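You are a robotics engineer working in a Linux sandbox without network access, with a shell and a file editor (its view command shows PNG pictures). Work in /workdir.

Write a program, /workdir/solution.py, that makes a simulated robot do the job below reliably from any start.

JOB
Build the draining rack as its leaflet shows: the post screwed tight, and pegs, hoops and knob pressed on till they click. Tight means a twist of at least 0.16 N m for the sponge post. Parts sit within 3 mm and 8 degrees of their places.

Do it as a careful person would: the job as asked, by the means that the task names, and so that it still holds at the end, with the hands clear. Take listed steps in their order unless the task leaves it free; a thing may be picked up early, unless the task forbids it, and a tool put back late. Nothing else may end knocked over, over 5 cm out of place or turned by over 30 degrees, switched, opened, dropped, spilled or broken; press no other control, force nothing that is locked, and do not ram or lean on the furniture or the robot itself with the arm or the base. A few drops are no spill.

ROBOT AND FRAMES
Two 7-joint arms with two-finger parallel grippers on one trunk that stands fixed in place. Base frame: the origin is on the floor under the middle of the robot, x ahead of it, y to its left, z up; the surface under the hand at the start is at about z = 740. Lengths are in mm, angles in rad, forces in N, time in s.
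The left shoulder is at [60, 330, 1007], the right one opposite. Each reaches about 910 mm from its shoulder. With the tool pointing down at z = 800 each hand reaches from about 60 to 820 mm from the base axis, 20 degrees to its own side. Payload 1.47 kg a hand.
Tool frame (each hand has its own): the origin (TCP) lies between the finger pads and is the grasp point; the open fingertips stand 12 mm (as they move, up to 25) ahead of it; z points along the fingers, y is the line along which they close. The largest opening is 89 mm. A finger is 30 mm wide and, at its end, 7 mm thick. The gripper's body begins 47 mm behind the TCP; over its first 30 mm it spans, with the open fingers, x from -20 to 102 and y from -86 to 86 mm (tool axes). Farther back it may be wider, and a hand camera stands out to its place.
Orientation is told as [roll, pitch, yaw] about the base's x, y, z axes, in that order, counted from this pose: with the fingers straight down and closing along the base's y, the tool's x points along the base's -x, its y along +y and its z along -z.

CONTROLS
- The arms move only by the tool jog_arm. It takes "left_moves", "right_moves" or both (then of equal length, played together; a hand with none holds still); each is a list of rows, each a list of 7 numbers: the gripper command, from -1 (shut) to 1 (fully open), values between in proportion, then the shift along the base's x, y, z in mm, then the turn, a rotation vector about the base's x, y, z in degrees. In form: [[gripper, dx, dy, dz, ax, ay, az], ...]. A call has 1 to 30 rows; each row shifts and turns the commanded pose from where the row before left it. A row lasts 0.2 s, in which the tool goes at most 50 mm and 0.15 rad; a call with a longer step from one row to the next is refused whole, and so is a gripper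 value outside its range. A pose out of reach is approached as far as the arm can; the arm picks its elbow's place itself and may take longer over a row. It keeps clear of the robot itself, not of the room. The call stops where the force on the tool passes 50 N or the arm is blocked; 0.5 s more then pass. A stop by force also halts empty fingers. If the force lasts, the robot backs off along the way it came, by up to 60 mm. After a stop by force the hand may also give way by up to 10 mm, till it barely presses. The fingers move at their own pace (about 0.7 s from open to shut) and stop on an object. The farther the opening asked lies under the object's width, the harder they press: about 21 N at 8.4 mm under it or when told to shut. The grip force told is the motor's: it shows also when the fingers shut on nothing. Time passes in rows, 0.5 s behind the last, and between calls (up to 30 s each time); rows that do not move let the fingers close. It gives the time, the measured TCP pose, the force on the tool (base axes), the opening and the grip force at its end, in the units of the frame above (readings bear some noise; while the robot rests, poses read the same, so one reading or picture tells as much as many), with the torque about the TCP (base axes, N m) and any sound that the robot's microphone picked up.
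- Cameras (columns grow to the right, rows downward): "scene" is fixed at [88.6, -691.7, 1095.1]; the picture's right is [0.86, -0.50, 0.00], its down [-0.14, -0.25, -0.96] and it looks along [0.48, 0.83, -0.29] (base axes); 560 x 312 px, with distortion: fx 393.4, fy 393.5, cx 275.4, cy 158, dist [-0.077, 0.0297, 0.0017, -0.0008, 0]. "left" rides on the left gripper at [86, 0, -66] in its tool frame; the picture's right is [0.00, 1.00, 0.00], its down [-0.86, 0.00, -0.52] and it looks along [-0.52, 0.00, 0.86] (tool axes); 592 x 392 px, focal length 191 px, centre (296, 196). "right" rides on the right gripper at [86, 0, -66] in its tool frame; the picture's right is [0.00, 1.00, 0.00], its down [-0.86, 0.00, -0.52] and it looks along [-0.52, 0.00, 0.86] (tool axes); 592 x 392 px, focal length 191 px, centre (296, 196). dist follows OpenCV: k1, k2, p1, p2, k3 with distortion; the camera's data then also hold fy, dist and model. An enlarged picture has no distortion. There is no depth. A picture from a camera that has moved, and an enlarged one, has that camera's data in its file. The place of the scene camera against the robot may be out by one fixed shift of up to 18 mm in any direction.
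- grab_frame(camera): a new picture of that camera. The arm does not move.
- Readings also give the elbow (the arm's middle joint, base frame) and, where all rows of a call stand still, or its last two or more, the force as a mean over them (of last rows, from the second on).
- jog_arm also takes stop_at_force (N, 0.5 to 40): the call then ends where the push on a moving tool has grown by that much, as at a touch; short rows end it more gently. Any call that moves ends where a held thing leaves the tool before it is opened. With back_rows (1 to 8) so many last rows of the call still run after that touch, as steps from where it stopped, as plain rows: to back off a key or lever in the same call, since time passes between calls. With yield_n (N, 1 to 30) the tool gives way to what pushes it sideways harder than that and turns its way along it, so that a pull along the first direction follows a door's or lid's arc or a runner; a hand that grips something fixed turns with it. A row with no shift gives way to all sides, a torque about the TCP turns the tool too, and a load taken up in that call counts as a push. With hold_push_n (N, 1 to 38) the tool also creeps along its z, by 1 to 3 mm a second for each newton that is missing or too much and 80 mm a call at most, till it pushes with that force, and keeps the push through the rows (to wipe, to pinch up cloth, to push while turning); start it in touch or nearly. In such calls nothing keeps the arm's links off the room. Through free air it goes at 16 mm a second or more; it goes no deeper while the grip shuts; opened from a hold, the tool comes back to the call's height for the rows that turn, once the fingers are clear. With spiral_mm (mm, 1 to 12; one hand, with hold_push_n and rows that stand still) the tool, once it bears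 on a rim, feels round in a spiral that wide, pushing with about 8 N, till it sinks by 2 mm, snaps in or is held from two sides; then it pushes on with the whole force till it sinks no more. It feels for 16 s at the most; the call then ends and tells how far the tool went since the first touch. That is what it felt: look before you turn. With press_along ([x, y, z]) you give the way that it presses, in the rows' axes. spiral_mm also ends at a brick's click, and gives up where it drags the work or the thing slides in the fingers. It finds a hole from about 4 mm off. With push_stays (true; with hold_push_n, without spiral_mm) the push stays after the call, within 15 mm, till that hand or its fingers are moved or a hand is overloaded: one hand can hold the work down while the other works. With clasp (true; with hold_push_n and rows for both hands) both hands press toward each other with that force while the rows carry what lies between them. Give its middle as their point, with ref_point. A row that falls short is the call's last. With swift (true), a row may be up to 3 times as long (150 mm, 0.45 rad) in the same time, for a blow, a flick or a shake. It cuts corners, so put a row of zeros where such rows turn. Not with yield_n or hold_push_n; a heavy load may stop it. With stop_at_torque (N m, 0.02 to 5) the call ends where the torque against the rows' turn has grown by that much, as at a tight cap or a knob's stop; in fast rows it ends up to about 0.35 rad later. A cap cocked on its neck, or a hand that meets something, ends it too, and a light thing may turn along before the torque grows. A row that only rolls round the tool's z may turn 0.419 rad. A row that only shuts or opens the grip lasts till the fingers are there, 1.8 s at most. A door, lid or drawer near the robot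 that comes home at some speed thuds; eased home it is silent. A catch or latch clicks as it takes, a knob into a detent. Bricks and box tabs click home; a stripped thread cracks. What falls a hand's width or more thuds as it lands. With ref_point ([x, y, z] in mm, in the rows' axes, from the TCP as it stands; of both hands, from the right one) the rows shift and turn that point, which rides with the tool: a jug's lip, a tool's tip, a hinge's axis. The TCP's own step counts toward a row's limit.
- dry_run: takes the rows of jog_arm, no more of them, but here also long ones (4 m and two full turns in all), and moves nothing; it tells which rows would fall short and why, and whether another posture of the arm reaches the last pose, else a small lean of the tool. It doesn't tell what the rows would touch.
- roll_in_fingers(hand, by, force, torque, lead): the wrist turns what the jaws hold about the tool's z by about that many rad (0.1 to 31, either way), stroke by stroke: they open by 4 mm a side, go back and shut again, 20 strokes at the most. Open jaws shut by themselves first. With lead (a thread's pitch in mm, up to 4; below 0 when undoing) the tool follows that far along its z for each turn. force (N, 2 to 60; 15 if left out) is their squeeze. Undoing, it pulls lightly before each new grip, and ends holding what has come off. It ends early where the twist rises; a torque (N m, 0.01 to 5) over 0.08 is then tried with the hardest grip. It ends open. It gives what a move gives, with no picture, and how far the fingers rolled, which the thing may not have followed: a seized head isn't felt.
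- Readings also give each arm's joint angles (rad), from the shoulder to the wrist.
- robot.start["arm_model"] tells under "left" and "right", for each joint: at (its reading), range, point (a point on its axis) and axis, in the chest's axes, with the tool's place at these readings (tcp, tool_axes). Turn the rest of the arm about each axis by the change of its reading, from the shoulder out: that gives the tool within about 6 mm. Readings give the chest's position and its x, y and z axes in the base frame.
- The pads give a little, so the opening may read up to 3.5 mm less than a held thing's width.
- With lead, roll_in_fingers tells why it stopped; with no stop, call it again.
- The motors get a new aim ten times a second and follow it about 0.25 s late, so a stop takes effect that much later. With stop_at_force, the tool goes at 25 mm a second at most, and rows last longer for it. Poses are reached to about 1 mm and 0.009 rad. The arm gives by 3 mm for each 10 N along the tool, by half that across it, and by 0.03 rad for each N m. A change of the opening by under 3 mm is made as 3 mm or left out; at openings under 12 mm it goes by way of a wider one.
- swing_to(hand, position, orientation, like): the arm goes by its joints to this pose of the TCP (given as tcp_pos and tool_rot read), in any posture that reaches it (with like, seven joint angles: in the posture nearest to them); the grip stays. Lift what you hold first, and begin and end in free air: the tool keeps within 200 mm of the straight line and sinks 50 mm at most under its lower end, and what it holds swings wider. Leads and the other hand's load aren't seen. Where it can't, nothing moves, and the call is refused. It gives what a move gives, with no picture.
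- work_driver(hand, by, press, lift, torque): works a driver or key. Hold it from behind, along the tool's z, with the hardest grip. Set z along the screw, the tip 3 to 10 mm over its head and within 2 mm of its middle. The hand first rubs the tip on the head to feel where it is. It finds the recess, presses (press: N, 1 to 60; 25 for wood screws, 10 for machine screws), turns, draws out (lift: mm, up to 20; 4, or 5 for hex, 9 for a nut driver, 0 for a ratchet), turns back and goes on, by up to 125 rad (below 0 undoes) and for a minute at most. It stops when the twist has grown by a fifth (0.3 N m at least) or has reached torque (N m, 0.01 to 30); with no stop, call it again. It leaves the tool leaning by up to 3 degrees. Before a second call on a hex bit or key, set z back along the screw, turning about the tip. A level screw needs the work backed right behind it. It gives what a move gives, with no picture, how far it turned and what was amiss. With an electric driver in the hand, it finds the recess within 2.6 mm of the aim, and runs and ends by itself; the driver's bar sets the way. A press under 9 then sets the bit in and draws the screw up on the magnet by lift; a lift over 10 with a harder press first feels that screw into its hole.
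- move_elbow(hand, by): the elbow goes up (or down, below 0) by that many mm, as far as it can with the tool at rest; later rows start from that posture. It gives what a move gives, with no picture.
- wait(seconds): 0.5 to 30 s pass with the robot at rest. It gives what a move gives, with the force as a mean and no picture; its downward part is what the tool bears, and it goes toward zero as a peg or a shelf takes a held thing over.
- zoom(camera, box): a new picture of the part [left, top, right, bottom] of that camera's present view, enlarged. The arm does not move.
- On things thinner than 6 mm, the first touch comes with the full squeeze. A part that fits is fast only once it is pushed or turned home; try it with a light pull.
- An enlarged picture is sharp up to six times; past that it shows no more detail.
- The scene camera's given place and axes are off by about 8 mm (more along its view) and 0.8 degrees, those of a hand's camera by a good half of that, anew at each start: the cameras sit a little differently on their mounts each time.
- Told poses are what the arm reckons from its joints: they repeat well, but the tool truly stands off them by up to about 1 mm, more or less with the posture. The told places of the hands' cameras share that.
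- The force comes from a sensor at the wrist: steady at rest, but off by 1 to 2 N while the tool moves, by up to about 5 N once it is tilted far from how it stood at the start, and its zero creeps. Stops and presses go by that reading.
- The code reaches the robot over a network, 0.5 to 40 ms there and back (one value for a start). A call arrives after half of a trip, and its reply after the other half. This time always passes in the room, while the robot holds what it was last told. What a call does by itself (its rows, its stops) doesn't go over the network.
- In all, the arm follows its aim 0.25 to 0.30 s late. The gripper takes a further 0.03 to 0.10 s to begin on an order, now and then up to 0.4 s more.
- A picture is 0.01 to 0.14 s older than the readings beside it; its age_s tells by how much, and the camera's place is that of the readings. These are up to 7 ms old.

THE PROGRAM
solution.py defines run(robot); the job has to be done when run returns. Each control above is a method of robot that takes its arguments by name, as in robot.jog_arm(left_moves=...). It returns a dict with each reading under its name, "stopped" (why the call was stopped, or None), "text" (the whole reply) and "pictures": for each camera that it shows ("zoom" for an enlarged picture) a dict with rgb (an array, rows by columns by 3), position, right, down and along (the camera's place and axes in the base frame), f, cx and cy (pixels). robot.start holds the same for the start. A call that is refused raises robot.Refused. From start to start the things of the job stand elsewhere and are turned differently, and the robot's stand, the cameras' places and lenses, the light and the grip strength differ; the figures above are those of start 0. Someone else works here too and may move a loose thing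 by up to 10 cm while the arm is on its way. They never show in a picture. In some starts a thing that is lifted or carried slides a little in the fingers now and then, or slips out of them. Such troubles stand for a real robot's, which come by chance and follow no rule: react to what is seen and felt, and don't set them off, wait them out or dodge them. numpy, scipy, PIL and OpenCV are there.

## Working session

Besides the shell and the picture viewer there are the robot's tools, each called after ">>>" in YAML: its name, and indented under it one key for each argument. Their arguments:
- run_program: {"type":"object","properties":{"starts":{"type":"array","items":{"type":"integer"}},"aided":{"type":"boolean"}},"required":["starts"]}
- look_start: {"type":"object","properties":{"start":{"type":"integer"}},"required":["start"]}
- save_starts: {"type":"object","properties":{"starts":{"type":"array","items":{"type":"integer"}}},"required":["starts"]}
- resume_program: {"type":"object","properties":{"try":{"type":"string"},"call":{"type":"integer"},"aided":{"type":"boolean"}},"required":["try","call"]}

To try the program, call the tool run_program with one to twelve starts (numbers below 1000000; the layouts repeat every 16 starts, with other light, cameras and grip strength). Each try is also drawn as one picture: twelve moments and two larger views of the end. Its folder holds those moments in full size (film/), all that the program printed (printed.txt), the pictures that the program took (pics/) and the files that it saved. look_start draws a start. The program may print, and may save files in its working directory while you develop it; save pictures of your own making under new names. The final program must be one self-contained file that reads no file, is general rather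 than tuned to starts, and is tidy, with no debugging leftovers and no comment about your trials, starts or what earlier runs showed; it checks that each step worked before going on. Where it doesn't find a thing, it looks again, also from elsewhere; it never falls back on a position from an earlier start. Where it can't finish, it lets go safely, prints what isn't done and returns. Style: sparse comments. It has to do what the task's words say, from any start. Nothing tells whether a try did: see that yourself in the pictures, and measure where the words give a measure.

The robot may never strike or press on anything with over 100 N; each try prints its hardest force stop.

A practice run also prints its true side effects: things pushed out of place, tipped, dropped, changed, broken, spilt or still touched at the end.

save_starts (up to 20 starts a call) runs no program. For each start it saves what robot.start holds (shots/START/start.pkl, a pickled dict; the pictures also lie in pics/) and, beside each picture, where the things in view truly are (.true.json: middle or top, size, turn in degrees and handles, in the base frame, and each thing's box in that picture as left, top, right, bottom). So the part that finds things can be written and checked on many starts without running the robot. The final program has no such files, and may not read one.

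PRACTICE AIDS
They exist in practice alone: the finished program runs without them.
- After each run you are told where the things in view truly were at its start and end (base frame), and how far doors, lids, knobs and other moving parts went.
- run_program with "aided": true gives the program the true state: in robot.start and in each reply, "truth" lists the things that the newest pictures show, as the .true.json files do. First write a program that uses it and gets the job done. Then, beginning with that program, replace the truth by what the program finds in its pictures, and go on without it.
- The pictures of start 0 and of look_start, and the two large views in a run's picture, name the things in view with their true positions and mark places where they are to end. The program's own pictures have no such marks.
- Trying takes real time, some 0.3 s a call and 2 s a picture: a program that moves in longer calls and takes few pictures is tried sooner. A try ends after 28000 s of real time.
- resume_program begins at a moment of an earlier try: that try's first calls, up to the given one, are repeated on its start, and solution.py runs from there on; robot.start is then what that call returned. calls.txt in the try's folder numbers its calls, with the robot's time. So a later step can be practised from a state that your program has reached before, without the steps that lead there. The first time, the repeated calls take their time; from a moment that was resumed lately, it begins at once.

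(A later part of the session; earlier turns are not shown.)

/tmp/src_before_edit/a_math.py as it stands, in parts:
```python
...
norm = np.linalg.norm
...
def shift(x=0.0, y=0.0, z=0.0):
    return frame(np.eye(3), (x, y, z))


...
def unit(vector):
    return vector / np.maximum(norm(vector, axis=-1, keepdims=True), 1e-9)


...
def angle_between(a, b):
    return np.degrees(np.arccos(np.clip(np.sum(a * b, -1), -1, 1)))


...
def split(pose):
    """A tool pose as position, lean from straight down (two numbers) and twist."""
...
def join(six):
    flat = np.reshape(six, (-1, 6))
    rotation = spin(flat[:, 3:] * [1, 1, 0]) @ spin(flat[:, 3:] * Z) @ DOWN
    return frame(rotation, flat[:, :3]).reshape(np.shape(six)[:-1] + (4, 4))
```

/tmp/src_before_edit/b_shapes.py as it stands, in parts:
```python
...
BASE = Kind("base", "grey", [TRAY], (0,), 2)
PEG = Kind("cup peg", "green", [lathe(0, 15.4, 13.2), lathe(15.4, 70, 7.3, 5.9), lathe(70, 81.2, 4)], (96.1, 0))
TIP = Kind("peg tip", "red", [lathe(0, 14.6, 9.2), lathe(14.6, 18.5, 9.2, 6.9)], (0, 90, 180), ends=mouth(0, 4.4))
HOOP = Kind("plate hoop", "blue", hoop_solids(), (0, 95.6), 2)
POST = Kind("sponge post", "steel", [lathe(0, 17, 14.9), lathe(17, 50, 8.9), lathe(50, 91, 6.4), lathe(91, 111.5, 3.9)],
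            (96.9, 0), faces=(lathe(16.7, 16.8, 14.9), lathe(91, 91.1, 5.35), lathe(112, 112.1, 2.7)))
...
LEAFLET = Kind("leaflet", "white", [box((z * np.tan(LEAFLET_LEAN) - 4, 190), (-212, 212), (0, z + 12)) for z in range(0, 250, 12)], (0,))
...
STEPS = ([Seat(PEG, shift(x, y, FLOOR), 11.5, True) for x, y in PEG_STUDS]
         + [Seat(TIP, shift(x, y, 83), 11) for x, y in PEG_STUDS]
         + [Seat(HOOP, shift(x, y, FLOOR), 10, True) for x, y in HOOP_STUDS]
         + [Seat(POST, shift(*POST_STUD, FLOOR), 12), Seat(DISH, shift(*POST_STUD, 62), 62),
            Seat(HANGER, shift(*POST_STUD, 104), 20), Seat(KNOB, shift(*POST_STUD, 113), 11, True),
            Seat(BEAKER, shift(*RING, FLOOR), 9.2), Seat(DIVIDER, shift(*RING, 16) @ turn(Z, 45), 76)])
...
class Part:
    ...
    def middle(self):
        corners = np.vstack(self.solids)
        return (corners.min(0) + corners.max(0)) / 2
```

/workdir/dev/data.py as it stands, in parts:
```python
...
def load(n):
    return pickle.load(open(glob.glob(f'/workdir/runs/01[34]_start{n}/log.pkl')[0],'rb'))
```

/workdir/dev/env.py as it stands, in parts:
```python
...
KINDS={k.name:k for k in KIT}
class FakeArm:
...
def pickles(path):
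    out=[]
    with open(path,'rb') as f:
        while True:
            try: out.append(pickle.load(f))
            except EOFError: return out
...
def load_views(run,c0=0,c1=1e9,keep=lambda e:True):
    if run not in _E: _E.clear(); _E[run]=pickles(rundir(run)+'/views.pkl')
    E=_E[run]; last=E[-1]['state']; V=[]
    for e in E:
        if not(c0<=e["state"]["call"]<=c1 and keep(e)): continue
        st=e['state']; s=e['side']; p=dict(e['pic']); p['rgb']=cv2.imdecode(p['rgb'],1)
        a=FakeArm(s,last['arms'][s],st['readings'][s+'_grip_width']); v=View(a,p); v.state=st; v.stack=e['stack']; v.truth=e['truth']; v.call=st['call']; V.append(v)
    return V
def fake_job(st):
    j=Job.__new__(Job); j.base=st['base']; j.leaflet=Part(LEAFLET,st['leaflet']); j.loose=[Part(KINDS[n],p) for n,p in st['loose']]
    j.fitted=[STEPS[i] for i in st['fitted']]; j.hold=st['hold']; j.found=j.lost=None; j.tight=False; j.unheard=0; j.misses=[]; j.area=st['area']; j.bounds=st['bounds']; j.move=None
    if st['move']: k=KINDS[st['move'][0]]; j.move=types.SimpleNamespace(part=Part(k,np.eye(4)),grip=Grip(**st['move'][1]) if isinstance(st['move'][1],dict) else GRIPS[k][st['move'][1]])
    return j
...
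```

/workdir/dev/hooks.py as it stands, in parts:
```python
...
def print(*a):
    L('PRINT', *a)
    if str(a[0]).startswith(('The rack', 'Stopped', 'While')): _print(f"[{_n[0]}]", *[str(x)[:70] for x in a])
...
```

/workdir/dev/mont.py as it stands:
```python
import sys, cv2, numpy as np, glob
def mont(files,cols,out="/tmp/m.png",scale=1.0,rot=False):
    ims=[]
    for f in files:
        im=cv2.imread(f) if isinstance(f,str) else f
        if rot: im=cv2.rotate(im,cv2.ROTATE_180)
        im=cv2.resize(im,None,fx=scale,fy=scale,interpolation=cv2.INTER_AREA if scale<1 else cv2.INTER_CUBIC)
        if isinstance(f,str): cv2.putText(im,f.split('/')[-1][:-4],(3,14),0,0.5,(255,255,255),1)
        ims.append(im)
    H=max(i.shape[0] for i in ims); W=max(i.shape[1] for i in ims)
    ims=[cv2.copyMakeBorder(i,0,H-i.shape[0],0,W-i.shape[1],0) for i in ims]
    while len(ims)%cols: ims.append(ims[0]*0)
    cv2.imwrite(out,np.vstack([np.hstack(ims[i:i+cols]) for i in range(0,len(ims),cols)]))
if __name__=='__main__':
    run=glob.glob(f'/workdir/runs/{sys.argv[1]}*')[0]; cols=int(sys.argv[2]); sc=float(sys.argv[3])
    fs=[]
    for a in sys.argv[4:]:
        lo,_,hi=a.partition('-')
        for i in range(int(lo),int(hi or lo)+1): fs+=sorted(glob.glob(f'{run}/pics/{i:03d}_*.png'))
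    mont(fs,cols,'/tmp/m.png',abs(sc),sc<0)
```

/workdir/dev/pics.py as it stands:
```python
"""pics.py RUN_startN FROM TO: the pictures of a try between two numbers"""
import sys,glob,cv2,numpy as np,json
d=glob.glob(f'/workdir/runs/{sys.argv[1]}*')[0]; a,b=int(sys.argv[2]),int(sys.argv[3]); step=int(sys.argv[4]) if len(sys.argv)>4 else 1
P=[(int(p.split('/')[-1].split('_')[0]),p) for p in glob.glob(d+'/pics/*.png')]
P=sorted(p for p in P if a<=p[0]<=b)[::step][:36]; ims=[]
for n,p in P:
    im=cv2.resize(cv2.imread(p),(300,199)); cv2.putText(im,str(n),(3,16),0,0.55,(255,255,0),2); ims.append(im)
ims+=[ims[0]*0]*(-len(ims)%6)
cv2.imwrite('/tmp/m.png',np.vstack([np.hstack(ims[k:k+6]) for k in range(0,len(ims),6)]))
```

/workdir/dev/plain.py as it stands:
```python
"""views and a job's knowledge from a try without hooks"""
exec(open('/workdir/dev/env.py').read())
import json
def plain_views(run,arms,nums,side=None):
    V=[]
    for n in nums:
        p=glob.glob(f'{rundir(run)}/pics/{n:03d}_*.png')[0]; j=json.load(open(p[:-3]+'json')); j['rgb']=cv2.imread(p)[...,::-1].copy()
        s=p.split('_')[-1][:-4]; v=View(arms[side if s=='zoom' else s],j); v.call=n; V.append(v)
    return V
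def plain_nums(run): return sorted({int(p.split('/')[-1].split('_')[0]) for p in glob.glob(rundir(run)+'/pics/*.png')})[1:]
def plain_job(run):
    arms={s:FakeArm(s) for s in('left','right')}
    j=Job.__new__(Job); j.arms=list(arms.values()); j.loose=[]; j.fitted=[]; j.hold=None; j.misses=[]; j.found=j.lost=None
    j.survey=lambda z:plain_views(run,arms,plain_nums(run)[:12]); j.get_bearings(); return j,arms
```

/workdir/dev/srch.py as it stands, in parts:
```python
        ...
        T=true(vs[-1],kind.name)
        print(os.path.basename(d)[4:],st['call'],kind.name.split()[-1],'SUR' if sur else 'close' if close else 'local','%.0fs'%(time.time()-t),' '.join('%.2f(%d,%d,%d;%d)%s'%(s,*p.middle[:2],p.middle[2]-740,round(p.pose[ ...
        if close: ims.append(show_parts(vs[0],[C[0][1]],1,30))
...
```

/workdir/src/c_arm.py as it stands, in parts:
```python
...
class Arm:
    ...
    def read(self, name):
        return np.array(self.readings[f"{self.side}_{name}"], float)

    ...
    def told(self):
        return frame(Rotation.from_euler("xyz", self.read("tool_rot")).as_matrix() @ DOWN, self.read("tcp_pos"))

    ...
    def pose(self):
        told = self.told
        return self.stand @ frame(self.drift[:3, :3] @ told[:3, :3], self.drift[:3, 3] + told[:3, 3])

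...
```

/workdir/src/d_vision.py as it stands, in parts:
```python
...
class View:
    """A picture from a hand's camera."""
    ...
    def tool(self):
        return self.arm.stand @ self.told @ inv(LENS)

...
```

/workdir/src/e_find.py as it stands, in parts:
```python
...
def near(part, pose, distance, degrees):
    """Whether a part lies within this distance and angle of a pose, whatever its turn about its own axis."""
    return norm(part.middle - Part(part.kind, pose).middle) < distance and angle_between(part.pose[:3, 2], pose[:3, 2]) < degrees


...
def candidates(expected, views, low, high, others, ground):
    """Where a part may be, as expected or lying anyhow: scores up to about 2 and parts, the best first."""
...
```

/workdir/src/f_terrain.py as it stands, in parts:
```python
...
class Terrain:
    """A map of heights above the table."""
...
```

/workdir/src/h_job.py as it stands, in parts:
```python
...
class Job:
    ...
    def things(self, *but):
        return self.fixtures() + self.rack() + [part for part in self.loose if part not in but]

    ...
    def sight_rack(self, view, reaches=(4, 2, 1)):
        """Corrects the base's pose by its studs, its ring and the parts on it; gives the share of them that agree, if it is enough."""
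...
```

View /tmp/m.png

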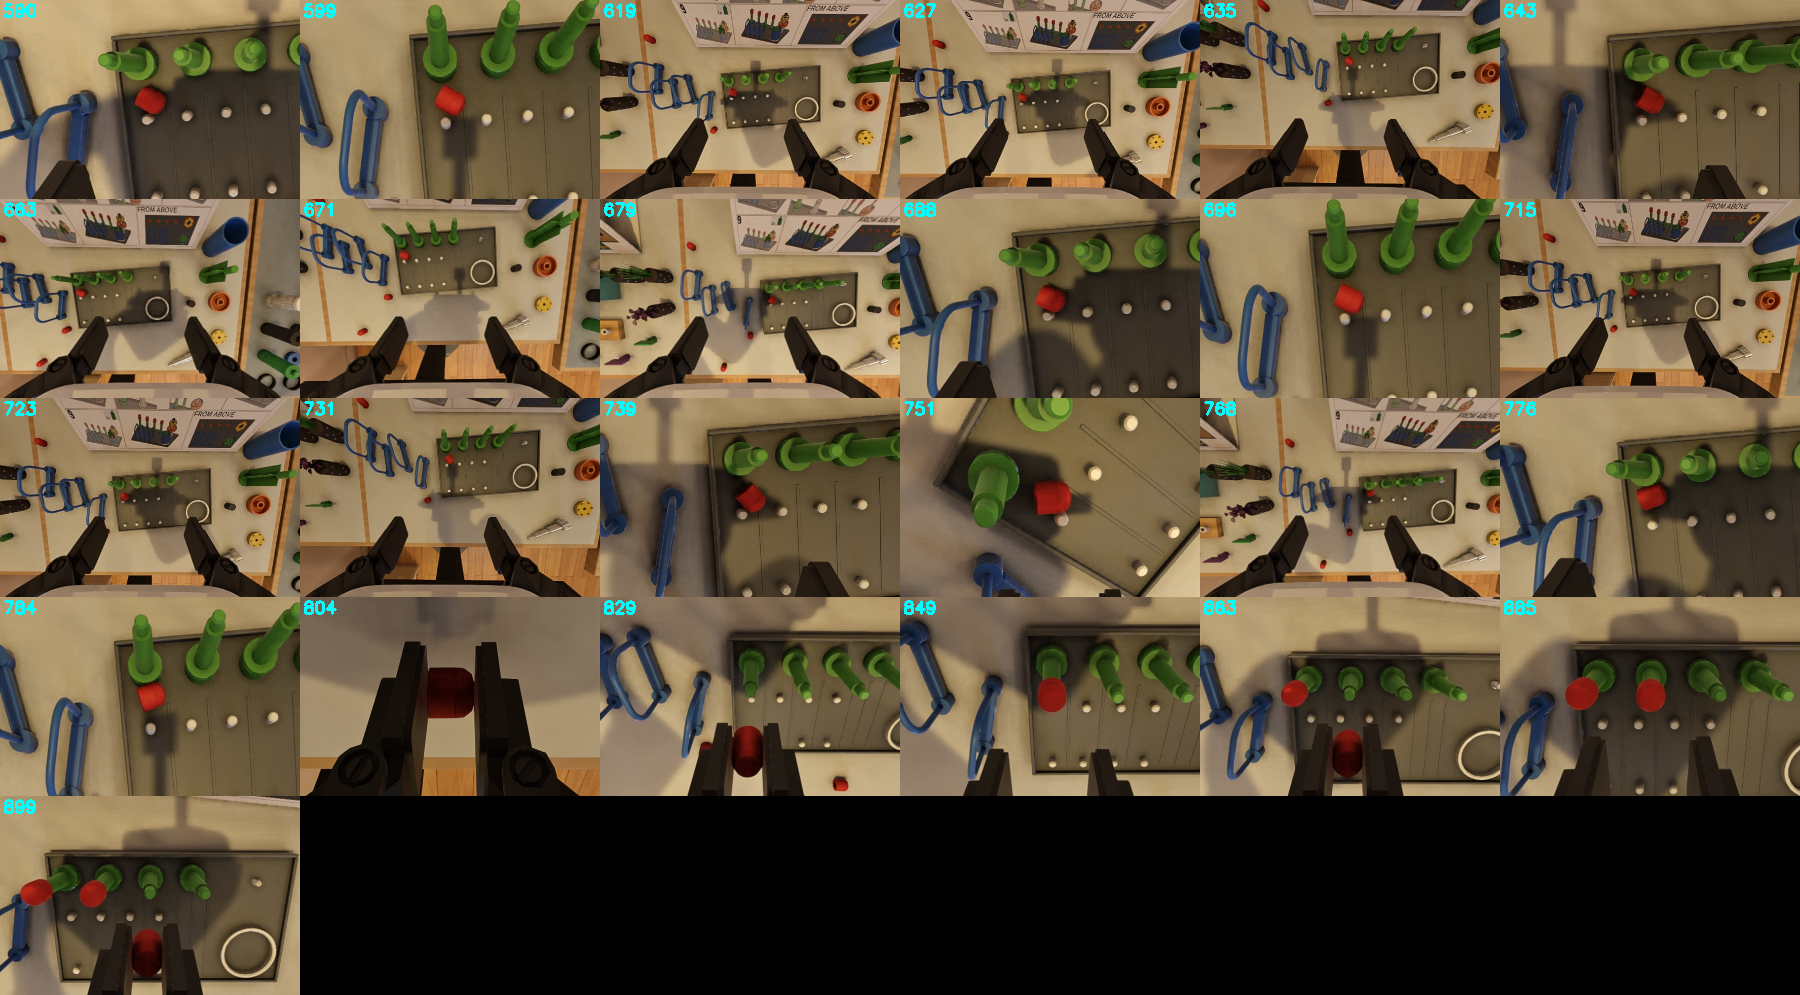

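```bash
cd /workdir; grep -l "sponge post has slipped\|F(.*post" runs/0[34]*/printed.txt runs/0[34]*/log.txt 2>/dev/null | head -30; for d in runs/0[234]*; do n=$(grep -c "FOUND sponge post\|FOUND.*post" $d/log.txt 2>/dev/null); [ "${n:-0}" != 0 ] && echo $d $n; done; grep -n "search" dev/hooks.py | cut -c1-250; cat dev/drops.py | head -40
```

```text
runs/044_start129/printed.txt
runs/044_start130/printed.txt
runs/044_start134/printed.txt
runs/031_start48/log.txt
runs/031_start50/log.txt
runs/031_start51/log.txt
runs/032_start65/log.txt
runs/039_start84/log.txt
runs/039_start89/log.txt
runs/039_start90/log.txt
runs/041_start94/log.txt
60:for _name in ('unwind', 'survey', 'search', 'find_rack', 'put_down', 'set_aside', 'insert', 'press', 'press_all', 'screw', 'tighten', 'draw', 'make_room'):
62:for _name in ('fill', 'search', 'sits'):
65:_wrap(Job, 'search', after=lambda j, r: print('found', j.found.kind.name, j.found.middle, j.found.pose[:3, 2] * 10, j.found.astray, j.found.askew))
exec(open('/workdir/dev/env.py').read())
def drop(j,seat,n,rng):
    kind=seat.kind; j.loose.remove([p for p in j.loose if p.kind is kind][0]); T=j.terrain(); pts=skin(kind.solids,3.5)
    w=np.array([ConvexHull(s).volume for s in kind.solids]); com=np.average([s.mean(0) for s in kind.solids],0,w); pts=pts-com
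    xy=(j.base@seat.pose)[:2,3]+rng.normal(size=(n,2))*28; R=Rotation.random(n,rng).as_matrix()
    def z(R,xy): return T.depth(apply(frame(R,np.c_[xy,np.zeros(n)]),pts),0)
    h=z(R,xy)
    for it in range(700):
        s=np.geomspace(3,.4,700)[it]; R2=spin(rng.normal(size=(n,3))*s/norm(pts,axis=1).max()*1.5)@R; xy2=xy+rng.normal(size=(n,2))*s*.6
        h2=z(R2,xy2); ok=h2<h+.02*s; R[ok],xy[ok],h[ok]=R2[ok],xy2[ok],h2[ok]
    return frame(R,np.c_[xy,h])@shift(*-com)
if __name__=='__main__':
    rng=np.random.default_rng(0); out=[]
    for run in('024_start32','024_start33','024_start34','024_start35','025_start36','025_start40','025_start39'):
        SS=pickles(rundir(run)+'/states.pkl')
        for step in(1,3,5,7,10,12,13,14,15,16,17):
            S=[s for s in SS if s['step']==step]
            if not S: continue
            j=real_job(S[0])
            if not[p for p in j.loose if p.kind is STEPS[step].kind]: continue
            for p in drop(j,STEPS[step],3,rng): out.append((run,step,S[0],p))
    pickle.dump(out,open('/workdir/dev/drops.pkl','wb')); print(len(out))
```

```bash
cd /workdir && grep -H "found sponge post" runs/*/log.txt | cut -c1-150; python3 - <<'E'
import glob,json
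for s in (129,130):
    P=sorted(glob.glob(f'runs/044_start{s}/pics/*.json'),key=lambda p:int(p.split('/')[-1].split('_')[0]))
    print(s,[(int(p.split('/')[-1].split('_')[0]),p.split('_')[-1][0]) for p in P if 480<int(p.split('/')[-1].split('_')[0])<1050])
E
python3 dev/pics.py 044_start129 690 960
```

```text
runs/024_start35/log.txt:[918 811] PRINT found sponge post [431.2  49.8 795.8] [ 0.  0. 10.] False
runs/024_start35/log.txt:[1244 1099] PRINT found sponge post [ 437.9 -142.2  795.8] [ 0.  0. 10.] False
runs/025_start40/log.txt:[656 633] PRINT found sponge post [ 512.2 -364.3  756.1] [ 9.8  1.4 -1.2] False
runs/028_start38/log.txt:[686 621] PRINT found sponge post [495.1 -39.1 755.7] [ 0.5 10.   0.6] True True
runs/028_start41/log.txt:[770 766] PRINT found sponge post [ 601.8 -351.7  756.1] [ 2.4 -9.6 -1.2] False False
runs/028_start42/log.txt:[1776 1730] PRINT found sponge post [701.5 -66.4 807.8] [ 0.  0. 10.] True False
runs/028_start42/log.txt:[1917 1887] PRINT found sponge post [702.  -69.2 807.8] [ 0.  0. 10.] True False
runs/028_start43/log.txt:[814 772] PRINT found sponge post [487.4   6.1 756.1] [-6.9 -7.1 -1.2] False False
runs/029_start47/log.txt:[625 563] PRINT found sponge post [793.3 158.4 777.5] [-0.5 -9.6 -2.8] True True
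runs/029_start47/log.txt:[718 666] PRINT found sponge post [ 905.4 -307.2  756.1] [ 7.4  6.6 -1.2] False False
runs/030_start63/log.txt:[748 724] PRINT found sponge post [ 697.4 -104.9  807.8] [ 0.  0. 10.] True False
runs/031_start48/log.txt:[814 782] PRINT found sponge post [644.2 -44.8 767.1] [ 9.8 -1.4 -1.2] True False
runs/031_start50/log.txt:[845 837] PRINT found sponge post [ 702.7 -182.   768.1] [ 5.7 -8.1 -1.2] True False
runs/031_start51/log.txt:[682 652] PRINT found sponge post [ 546.7 -184.7  755. ] [ 7.7 -6.2  1.5] True True
runs/032_start65/log.txt:[710 698] PRINT found sponge post [446.6 156.1 795.8] [ 0.  0. 10.] False False
runs/032_start70/log.txt:[650 636] PRINT found sponge post [ 377.  -164.7  756.1] [-0.5 -9.9 -1.2] False False
runs/036_start75/log.txt:[688 653] PRINT found sponge post [505.8 -13.  756.1] [-9.5  2.7 -1.2] False False
runs/038_start75/log.txt:[688 658] PRINT found sponge post [506.1 -13.  756.1] [-9.6  2.7 -1.2] False False
runs/039_start84/log.txt:[815 775] PRINT found sponge post [ 621.2 -169.6  756.1] [ 2.9  9.5 -1.2] False False
runs/039_start86/log.txt:[641 617] PRINT found sponge post [ 380.6 -164.6  756.1] [-0.7 -9.9 -1.2] False False
runs/039_start87/log.txt:[629 616] PRINT found sponge post [527.4 -87.9 795.8] [ 0.  0. 10.] False False
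runs/039_start89/log.txt:[944 1001] PRINT found sponge post [ 424.2 -109.8  756.1] [-7.6 -6.4 -1.2] False False
runs/039_start89/log.txt:[1032 1114] PRINT found sponge post [ 423.3 -110.4  756.1] [-7.7 -6.2 -1.2] False False
runs/039_start89/log.txt:[1143 1246] PRINT found sponge post [ 422.3 -109.1  756.1] [-7.7 -6.3 -1.2] False False
runs/039_start89/log.txt:[1691 1930] PRINT found sponge post [ 430.6 -121.7  756.1] [-8.7 -4.8 -1.2] False False
runs/039_start90/log.txt:[670 650] PRINT found sponge post [ 597.3 -201.   756.1] [ 4.7  8.7 -1.2] False False
runs/041_start94/log.txt:[775 762] PRINT found sponge post [ 466.1 -235.   756.1] [-3.7 -9.2 -1.2] False False
129 [(481, 'z'), (486, 'z'), (507, 'z'), (511, 'z'), (523, 'l'), (527, 'l'), (531, 'l'), (536, 'z'), (540, 'z'), (544, 'z'), (548, 'z'), (561, 'z'), (571, 'z'), (581, 'z'), (587, 'z'), (608, 'z'), (612, 'z'), (631, 'z'), (635, 'z'), (654, 'z'), (658, 'z'), (673, 'z'), (677, 'z'), (687, 'z'), (698, 'z'), (708, 'z'), (713, 'z'), (738, 'z'), (742, 'z'), (752, 'z'), (765, 'z'), (776, 'z'), (781, 'z'), (802, 'z'), (806, 'z'), (817, 'z'), (829, 'z'), (841, 'r'), (845, 'r'), (849, 'r'), (854, 'z'), (858, 'z'), (862, 'z'), (866, 'z'), (870, 'z'), (874, 'z'), (878, 'z'), (882, 'z'), (886, 'z'), (891, 'z'), (895, 'z'), (899, 'z'), (904, 'l'), (906, 'r'), (909, 'l'), (911, 'r'), (914, 'l'), (916, 'r'), (919, 'l'), (921, 'r'), (924, 'l'), (926, 'r'), (929, 'l'), (931, 'r'), (936, 'l'), (938, 'r'), (941, 'l'), (943, 'r'), (946, 'l'), (948, 'r'), (951, 'l'), (953, 'r'), (956, 'l'), (958, 'r'), (961, 'l'), (963, 'r'), (969, 'z'), (973, 'z'), (977, 'z'), (981, 'z'), (985, 'z'), (989, 'z'), (993, 'z'), (1008, 'z'), (1013, 'z')]
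130 [(501, 'z'), (507, 'z'), (518, 'z'), (523, 'z'), (546, 'z'), (550, 'z'), (560, 'z'), (565, 'z'), (588, 'z'), (592, 'z'), (602, 'z'), (608, 'z'), (630, 'z'), (635, 'z'), (642, 'z'), (653, 'z'), (663, 'z'), (678, 'r'), (683, 'r'), (687, 'r'), (691, 'z'), (695, 'z'), (699, 'z'), (703, 'z'), (707, 'z'), (711, 'z'), (716, 'z'), (720, 'z'), (724, 'z'), (729, 'l'), (731, 'r'), (734, 'l'), (736, 'r'), (739, 'l'), (741, 'r'), (744, 'l'), (746, 'r'), (749, 'l'), (752, 'r'), (755, 'l'), (757, 'r'), (762, 'z'), (766, 'z'), (770, 'z'), (777, 'z'), (789, 'z'), (799, 'z'), (809, 'z'), (820, 'z'), (833, 'z'), (838, 'z'), (887, 'z'), (891, 'z'), (913, 'z'), (917, 'z'), (931, 'r'), (935, 'r'), (939, 'r'), (943, 'z'), (947, 'z'), (951, 'z'), (955, 'z'), (965, 'z'), (970, 'z'), (1003, 'z'), (1010, 'z'), (1020, 'z'), (1025, 'z'), (1042, 'z'), (1046, 'z')]
```

View /tmp/m.png

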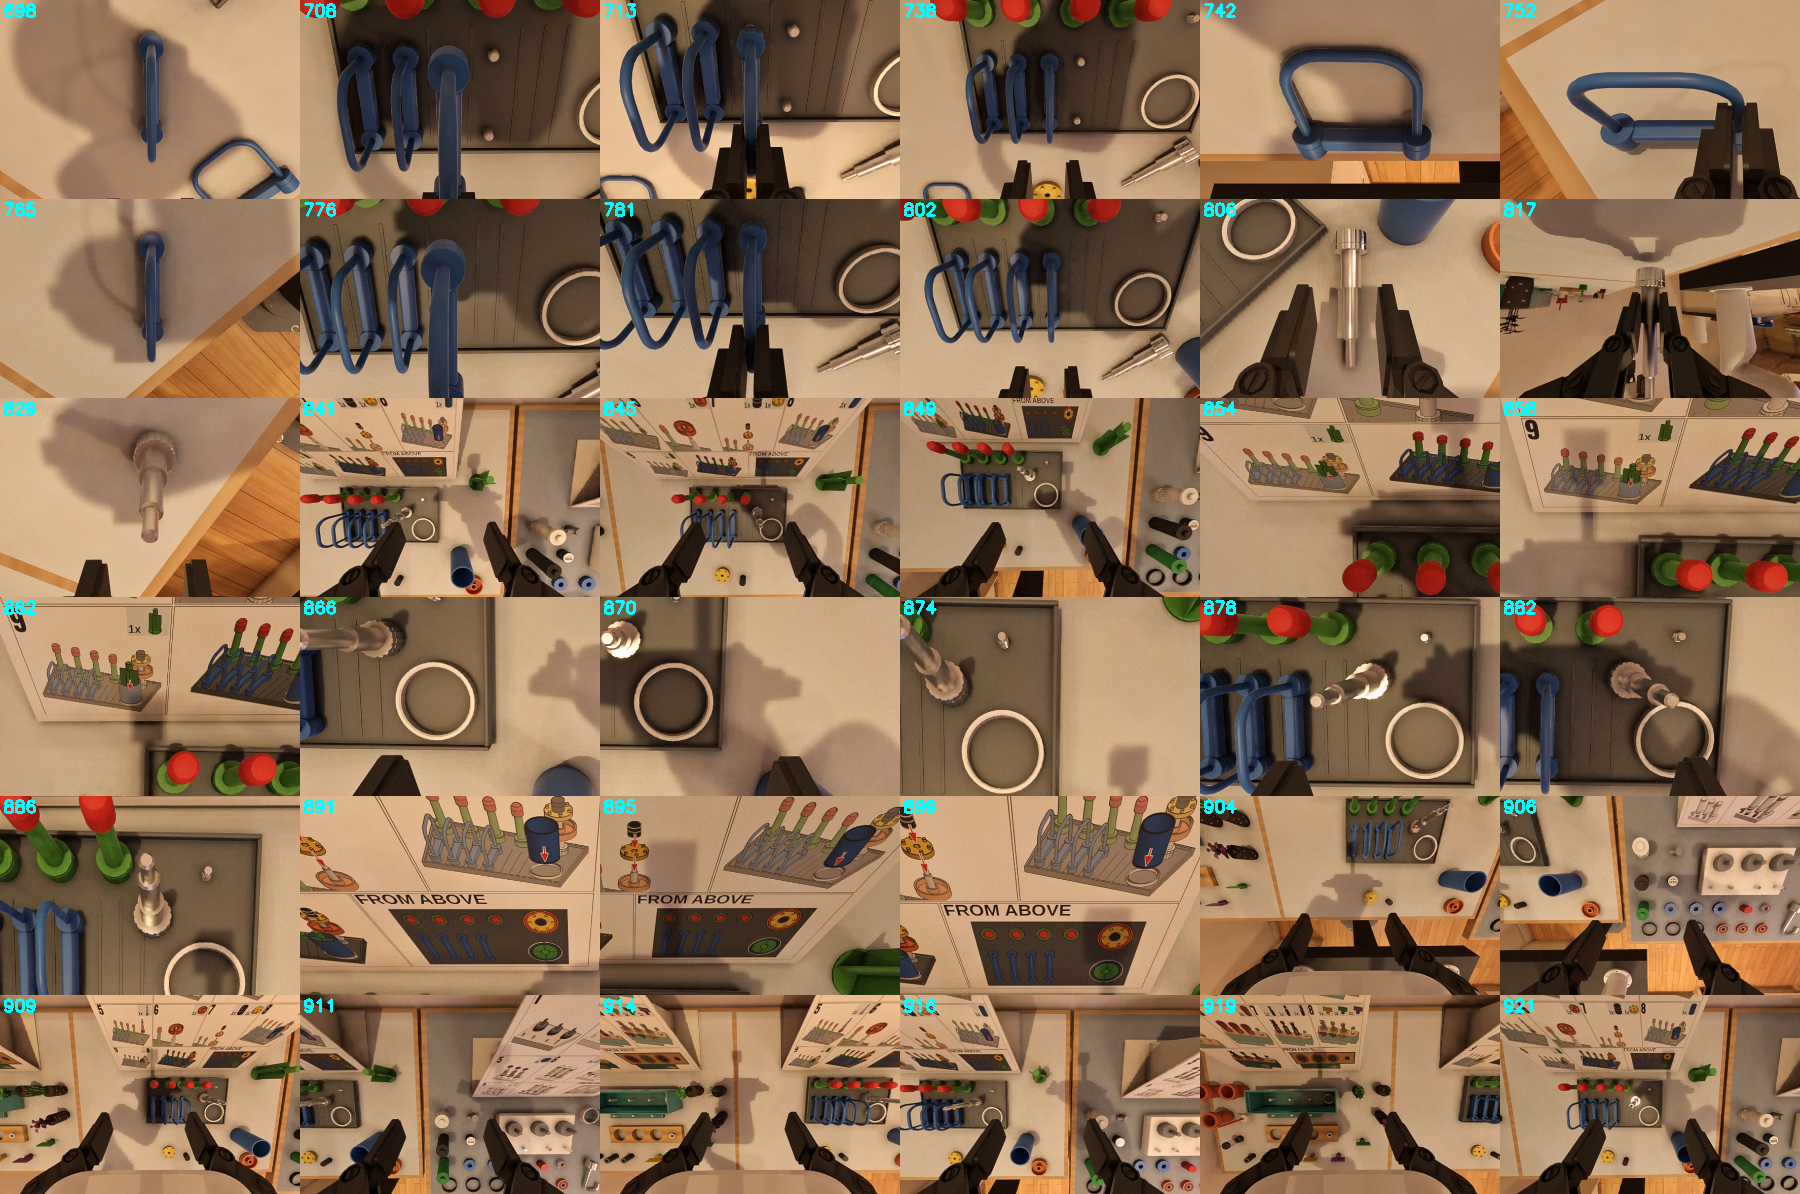

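```bash
cd /workdir && python3 dev/pics.py 044_start130 640 830; cat > dev/postset.py <<'E'
"""collects the pictures of all searches for the post into /tmp/posts.pkl"""
exec(open('/workdir/dev/plain.py').read())
import os,re
def pack(v): return dict(pic=dict(rgb=cv2.imencode('.png',v.rgb)[1],f=v.f,cx=v.centre[0]+.5,cy=v.centre[1]+.5,right=v.told[:3,0],down=v.told[:3,1],along=v.told[:3,2],position=v.told[:3,3]),
                         arm=dict(mount=v.arm.mount,stand=v.arm.stand,white=v.arm.white),opening=v.opening)
def aimed(vs):
    A=np.zeros((3,3)); b=np.zeros(3)
    for v in vs:
        u=unit(v.pose[:3,:3]@np.r_[(np.array(v.rgb.shape[1::-1])/2-v.centre)/v.f,1]); M=np.eye(3)-np.outer(u,u); A+=M; b+=M@v.pose[:3,3]
    return np.linalg.solve(A,b)
out=[]
def add(name,vs,j,clutter,lost,ref):
    out.append(dict(name=name,views=[pack(v) for v in vs],base=j.base,leaflet=j.leaflet.pose,things=[(p.kind.name,p.pose) for p in j.things()[2:]],clutter=clutter,lost=lost,ref=ref,mid=aimed(vs),close=vs[0].f>200))
for d in sorted(glob.glob('/workdir/runs/0[234]*')):
    if not os.path.exists(d+'/log.txt') or os.path.basename(d)<'028': continue
    F=[(int(l[1:].split()[0]),[float(x) for x in re.findall(r'-?\d+\.?\d*',l.split('post')[1])]) for l in open(d+'/log.txt') if 'found sponge post' in l]
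    if not F: continue
    V=load_views(os.path.basename(d),0,1e9,lambda e:'search' in e['stack'] and e['state']['lost'] and e['state']['lost'][0]=='sponge post' and 'survey' not in e['stack'])
    SS=pickles(d+'/states.pkl')
    for i in range(0,min(len(V)-2,15),3):
        vs=V[i:i+3]; st=vs[0].state; j=fake_job(st); ref=[f for c,f in F if c>=st['call']]
        if ref: add(f"{os.path.basename(d)}@{st['call']}",vs,j,cv2.imdecode(SS[0]['clutter'],0),st['lost'][1],np.array(ref[0][:6]))
for run,groups,lost,ref in (('044_start134',[(634,638,642),(646,651,655),(671,675,680)],(660,-125),(661.8,-115.5,807.8,0,0,10)),
                            ('044_start129',[(841,845,849),(854,858,862),(866,870,874),(878,882,886),(891,895,899)],(660,-95),None),
                            ('044_start130',[(678,683,687),(691,695,699),(703,707,711),(716,720,724),(762,766,770)],None,None)):
    j,arms=plain_job(run); j.fitted=STEPS[:12]; j.loose=[p for p in j.loose if p.kind not in(PEG,TIP,HOOP,POST)]
    for g in groups:
        vs=plain_views(run,arms,g,'right')
        if g is groups[0]:
            for v in vs: j.sight_rack(v)
            spot=np.mean([v.tool[:2,3] for v in vs[:2]],0)+(20,0)
        add(f'{run}@{g[0]}',vs,j,j.clutter,shift(*spot,850),None if ref is None else np.array(ref))
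pickle.dump(out,open('/tmp/posts.pkl','wb')); print(len(out))
E
python3 dev/postset.py
```

```text
81
```

View /tmp/m.png

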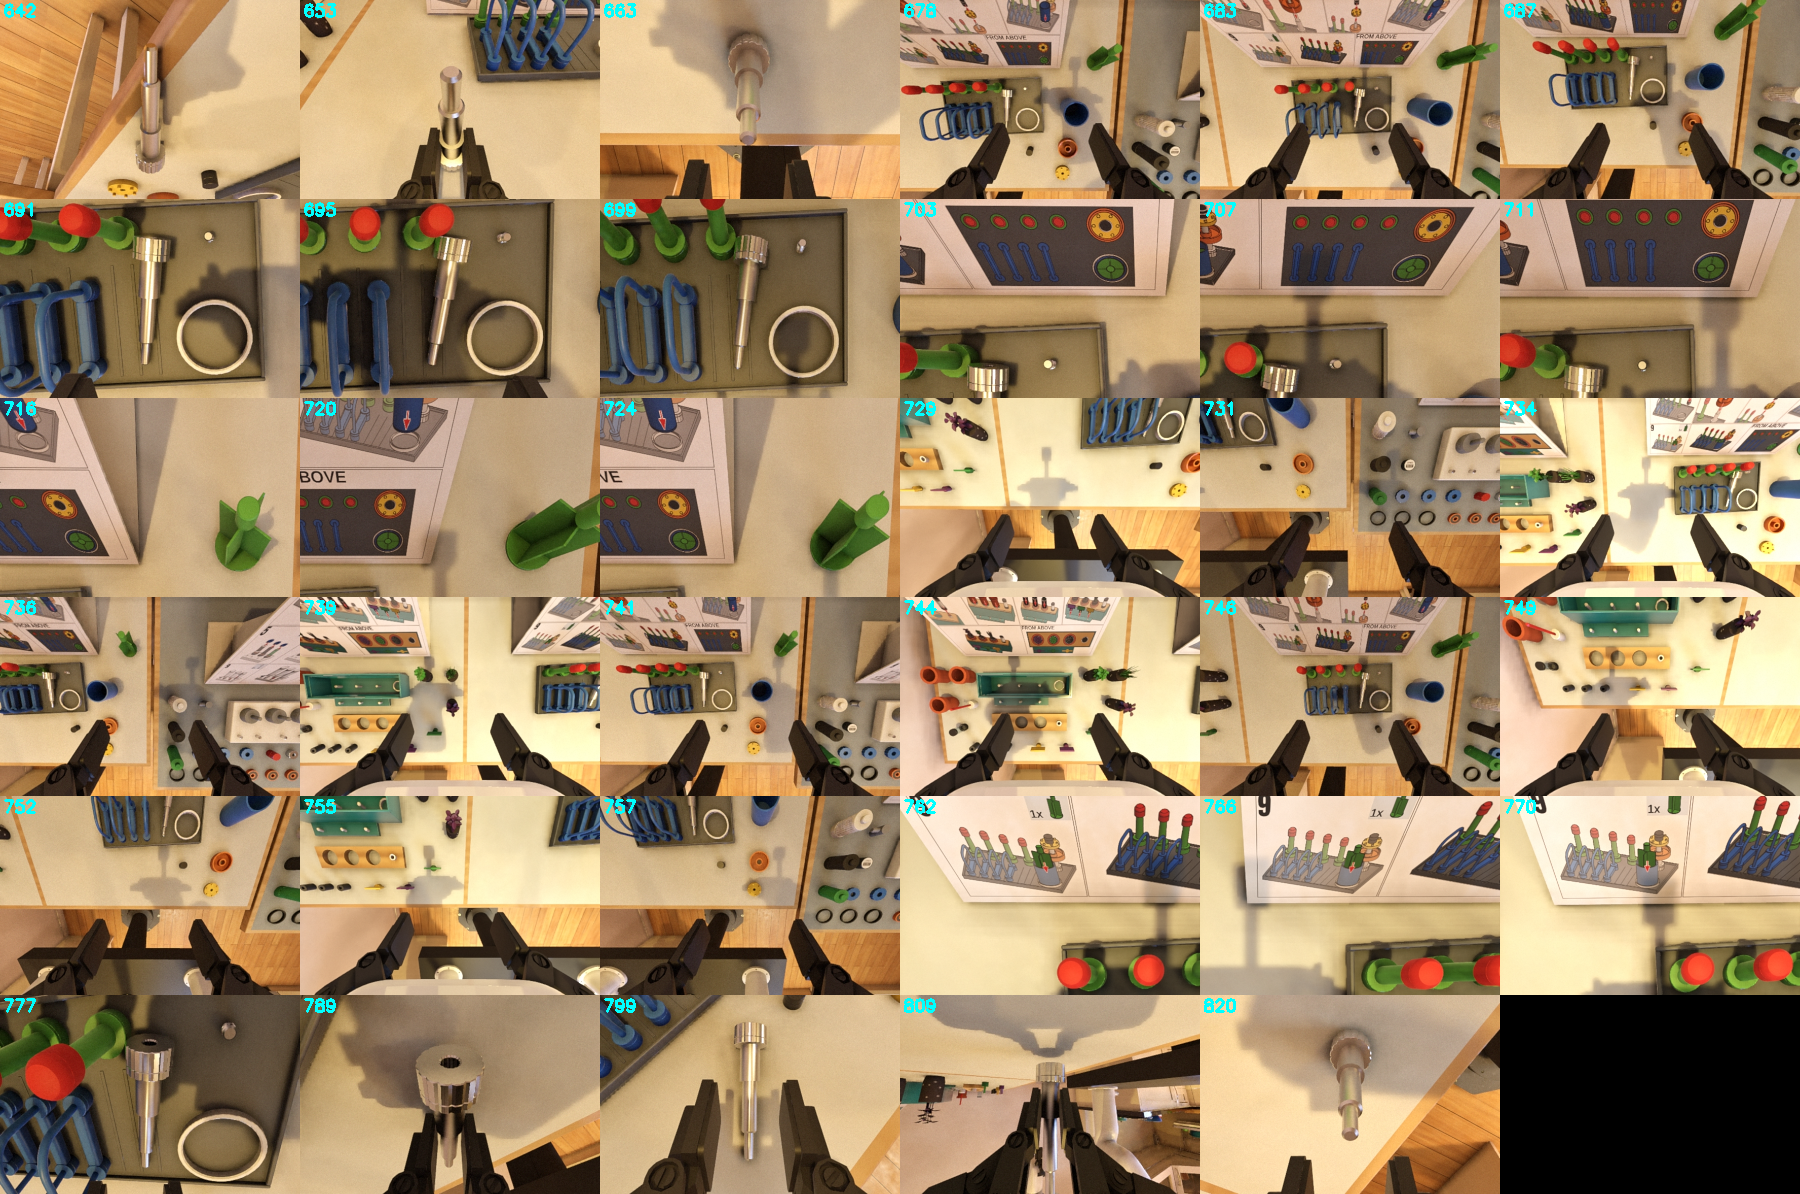

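```bash
cd /workdir && cat > dev/posttest.py <<'E'
"""posttest.py OUT [filter]: the search on all collected groups"""
exec(open('/workdir/dev/env.py').read())
from multiprocessing import Pool
cv2.setNumThreads(1)
G=pickle.load(open('/tmp/posts.pkl','rb'))
def unpack(g):
    vs=[View(FakeArm('x',v['arm'],v['opening']),dict(v['pic'],rgb=cv2.imdecode(v['pic']['rgb'],1))) for v in g['views']]
    fix=[Part(BASE,g['base']),Part(LEAFLET,g['leaflet'])]; tall=g['clutter']*(g['clutter']>40)
    return vs,fix[1:]+[Part(KINDS[n],p) for n,p in g['things']],Terrain(tall,fix)
def one(g):
    vs,others,ground=unpack(g); lost=Part(POST,g['lost']); t=time.time()
    mid=g['mid'][:2] if g['close'] else lost.middle[:2]; r=60 if g['close'] else 190
    C=candidates(lost,vs,mid-r,mid+r,others,ground); tried=[]
    for s,p in C:
        if not any(near(p,q.pose,40,181) for _,q in tried): tried.append((s,p))
    return g['name'],g['close'],[(s,p.pose,p.askew) for s,p in tried[:4]],time.time()-t
def line(g,res):
    out=[]
    for s,pose,askew in res[:1 if g['close'] else 3]:
        p=Part(POST,pose); e=norm(p.middle-g['ref'][:3]) if g['ref'] is not None else -1
        out.append('%.2f'%s+('*%.0f/%.0f'%(e,angle_between(pose[:3,2],unit(g['ref'][3:]))) if 0<=e<25 else '(%d,%d,%d;%d)'%(*p.middle[:2],p.middle[2]-740,round(pose[2,2]*10)))+'~'*askew)
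    return ' '.join(out)
if __name__=='__main__':
    sel=[g for g in G if len(sys.argv)<3 or any(f in g['name'] for f in sys.argv[2].split(','))]
    with Pool(2) as P: R=P.map(one,sel,1)
    pickle.dump(R,open(f'/tmp/pt_{sys.argv[1]}.pkl','wb'))
    B={r[0]:r[2] for r in pickle.load(open('/tmp/pt_base.pkl','rb'))}
    for g,r in zip(sel,R):
        print(g['name'][1:].replace('_start','_'),'C' if g['close'] else 'L',line(g,r[2]),*(('  <-',line(g,B[g['name']][:1])) if sys.argv[1]!='base' else ()))
    print(np.mean([r[3] for r in R]))
E
OMP_NUM_THREADS=1 python3 dev/posttest.py base
```

```text
28_38@671 L 1.09*5/14 0.87(737,-131,30;-2)~ 0.82(513,-79,42;8)~
28_38@680 C 1.37*0/0~
28_41@755 L 1.11*2/1 0.88(546,-564,51;8)~
28_41@764 C 1.33*5/3
28_42@1661 L 0.92(777,-66,28;-1) 0.80(779,139,79;7)~ 0.79*13/0
28_42@1670 C 0.94(775,194,67;-10)~
28_42@1681 C 0.88(784,206,37;-2)~
28_42@1690 C 0.84(777,-46,28;-1)
28_42@1740 L 0.97(776,-46,28;-1) 0.84*13/0 0.77(774,158,59;-7)~
28_43@799 L 0.96*19/23~ 0.81(770,-192,23;0)~ 0.80(772,-130,28;-1)
28_43@808 C 1.49*0/0
29_47@522 L 0.93(870,728,44;9)~ 0.88(883,683,10;-1)~ 0.84(828,658,115;5)~
29_47@531 C 0.79(793,675,54;9)~
29_47@540 C 0.80(877,746,22;-3)~
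29_47@549 C 0.78(885,539,16;-1)
29_47@558 C 0.83(796,538,16;-1)
30_63@636 L 1.11*1/0 0.90(784,-109,28;-1) 0.77(625,-144,67;10)
30_63@645 C 1.22*0/0
30_63@654 C 0.87(782,-91,31;0)~
30_63@663 C 0.88*1/0
30_63@672 C 0.78(790,141,35;-3)~
31_48@751 L 1.07*1/1 0.90(600,-44,62;10)~ 0.88(746,-125,28;-1)
31_48@760 C 1.25*0/0
31_48@769 C 1.34*0/0
31_48@778 C 0.73(748,-112,28;-1)
31_48@787 C 0.86(754,27,39;-3)~
31_50@733 L 0.90(794,39,41;-4)~ 0.89*12/3 0.76(794,-5,71;7)~
31_50@742 C 0.91(800,52,38;-2)~
31_50@751 C 1.13*0/3
31_50@760 C 0.85(797,-74,35;-1)~
31_50@769 C 0.87(792,-228,36;3)~
31_51@618 L 1.08*4/6~ 0.74(534,-159,55;10) 0.72(860,-292,16;-1)
31_51@627 C 1.09*17/14~
31_51@636 C 1.23*4/1~
31_51@645 C 0.68(786,-243,142;-10)~
31_51@676 C 1.18*10/9~
32_65@641 L 1.20*1/0 0.68(695,-90,80;-5)~ 0.66(714,-125,51;-5)~
32_65@653 C 1.50*0/0
32_65@662 C 0.87(739,-128,28;-1)
32_65@673 C 0.86(738,-109,28;-1)
32_65@704 C 1.51*0/0
32_70@605 L 1.35*5/2
32_70@614 C 1.41*2/0
32_70@644 C 1.37*0/0
36_75@673 L 1.37*0/0 0.76(495,-8,55;10)
36_75@682 C 1.63*0/0
38_75@668 L 1.35*0/1 0.78(491,-8,55;10)
38_75@680 C 1.56*0/0
39_84@713 L 1.12*3/1 1.00(770,-52,28;-1) 0.89(618,-212,55;10)
39_84@725 C 1.34*2/0
39_84@737 C 0.78(770,-51,28;-1)
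39_84@749 C 1.28*4/0
39_84@795 C 1.40*3/0
39_86@575 L 1.27*0/2
39_86@587 C 1.30*0/1
39_86@633 C 1.38*1/0
39_87@609 L 1.49*1/0 0.28(613,-217,16;-1)
39_87@621 C 1.56*0/0
39_89@924 L 1.28*0/1 1.05(451,-91,48;10)~ 0.44(522,-153,16;-1)
39_89@936 C 1.54*0/0
39_89@965 L 1.29*1/0 0.19(526,-201,16;-1) 0.14(412,-113,74;-1)
39_89@977 C 1.46*2/0
39_89@1024 C 1.49*0/0
39_90@650 L 1.41*1/0 0.98(583,-229,47;9)~ 0.90(646,-409,48;-8)~
39_90@662 C 1.59*0/0
41_94@709 L 1.27*2/3 0.20(564,-161,16;-1) -0.02(477,-175,62;0)
41_94@721 C 1.48*0/0
41_94@767 C 1.45*0/0
44_134@634 L 0.87(746,35,46;-4)~ 0.75(746,70,73;8)~ 0.70*12/0
44_134@646 C 0.89(748,48,43;-3)~
44_134@671 C 1.08*1/0
44_129@841 L 0.75(745,115,44;-6)~ 0.73(777,-124,112;-4)~ 0.66(615,-155,67;10)
44_129@854 C 0.77(748,138,51;3)~
44_129@866 C 0.82(647,-75,67;10)
44_129@878 C 1.14(649,-72,67;10)
44_129@891 C 0.80(791,-136,165;9)~
44_130@678 L 1.06(686,-156,28;-1) 0.88(728,-160,63;10)~ 0.77(787,-206,28;-2)~
44_130@691 C 1.30(685,-157,28;-1)
44_130@703 C 0.83(790,-216,28;-1)
44_130@716 C 0.89(795,-243,28;-1)
44_130@762 C 0.91(795,57,62;7)~
3.329383411525208
```

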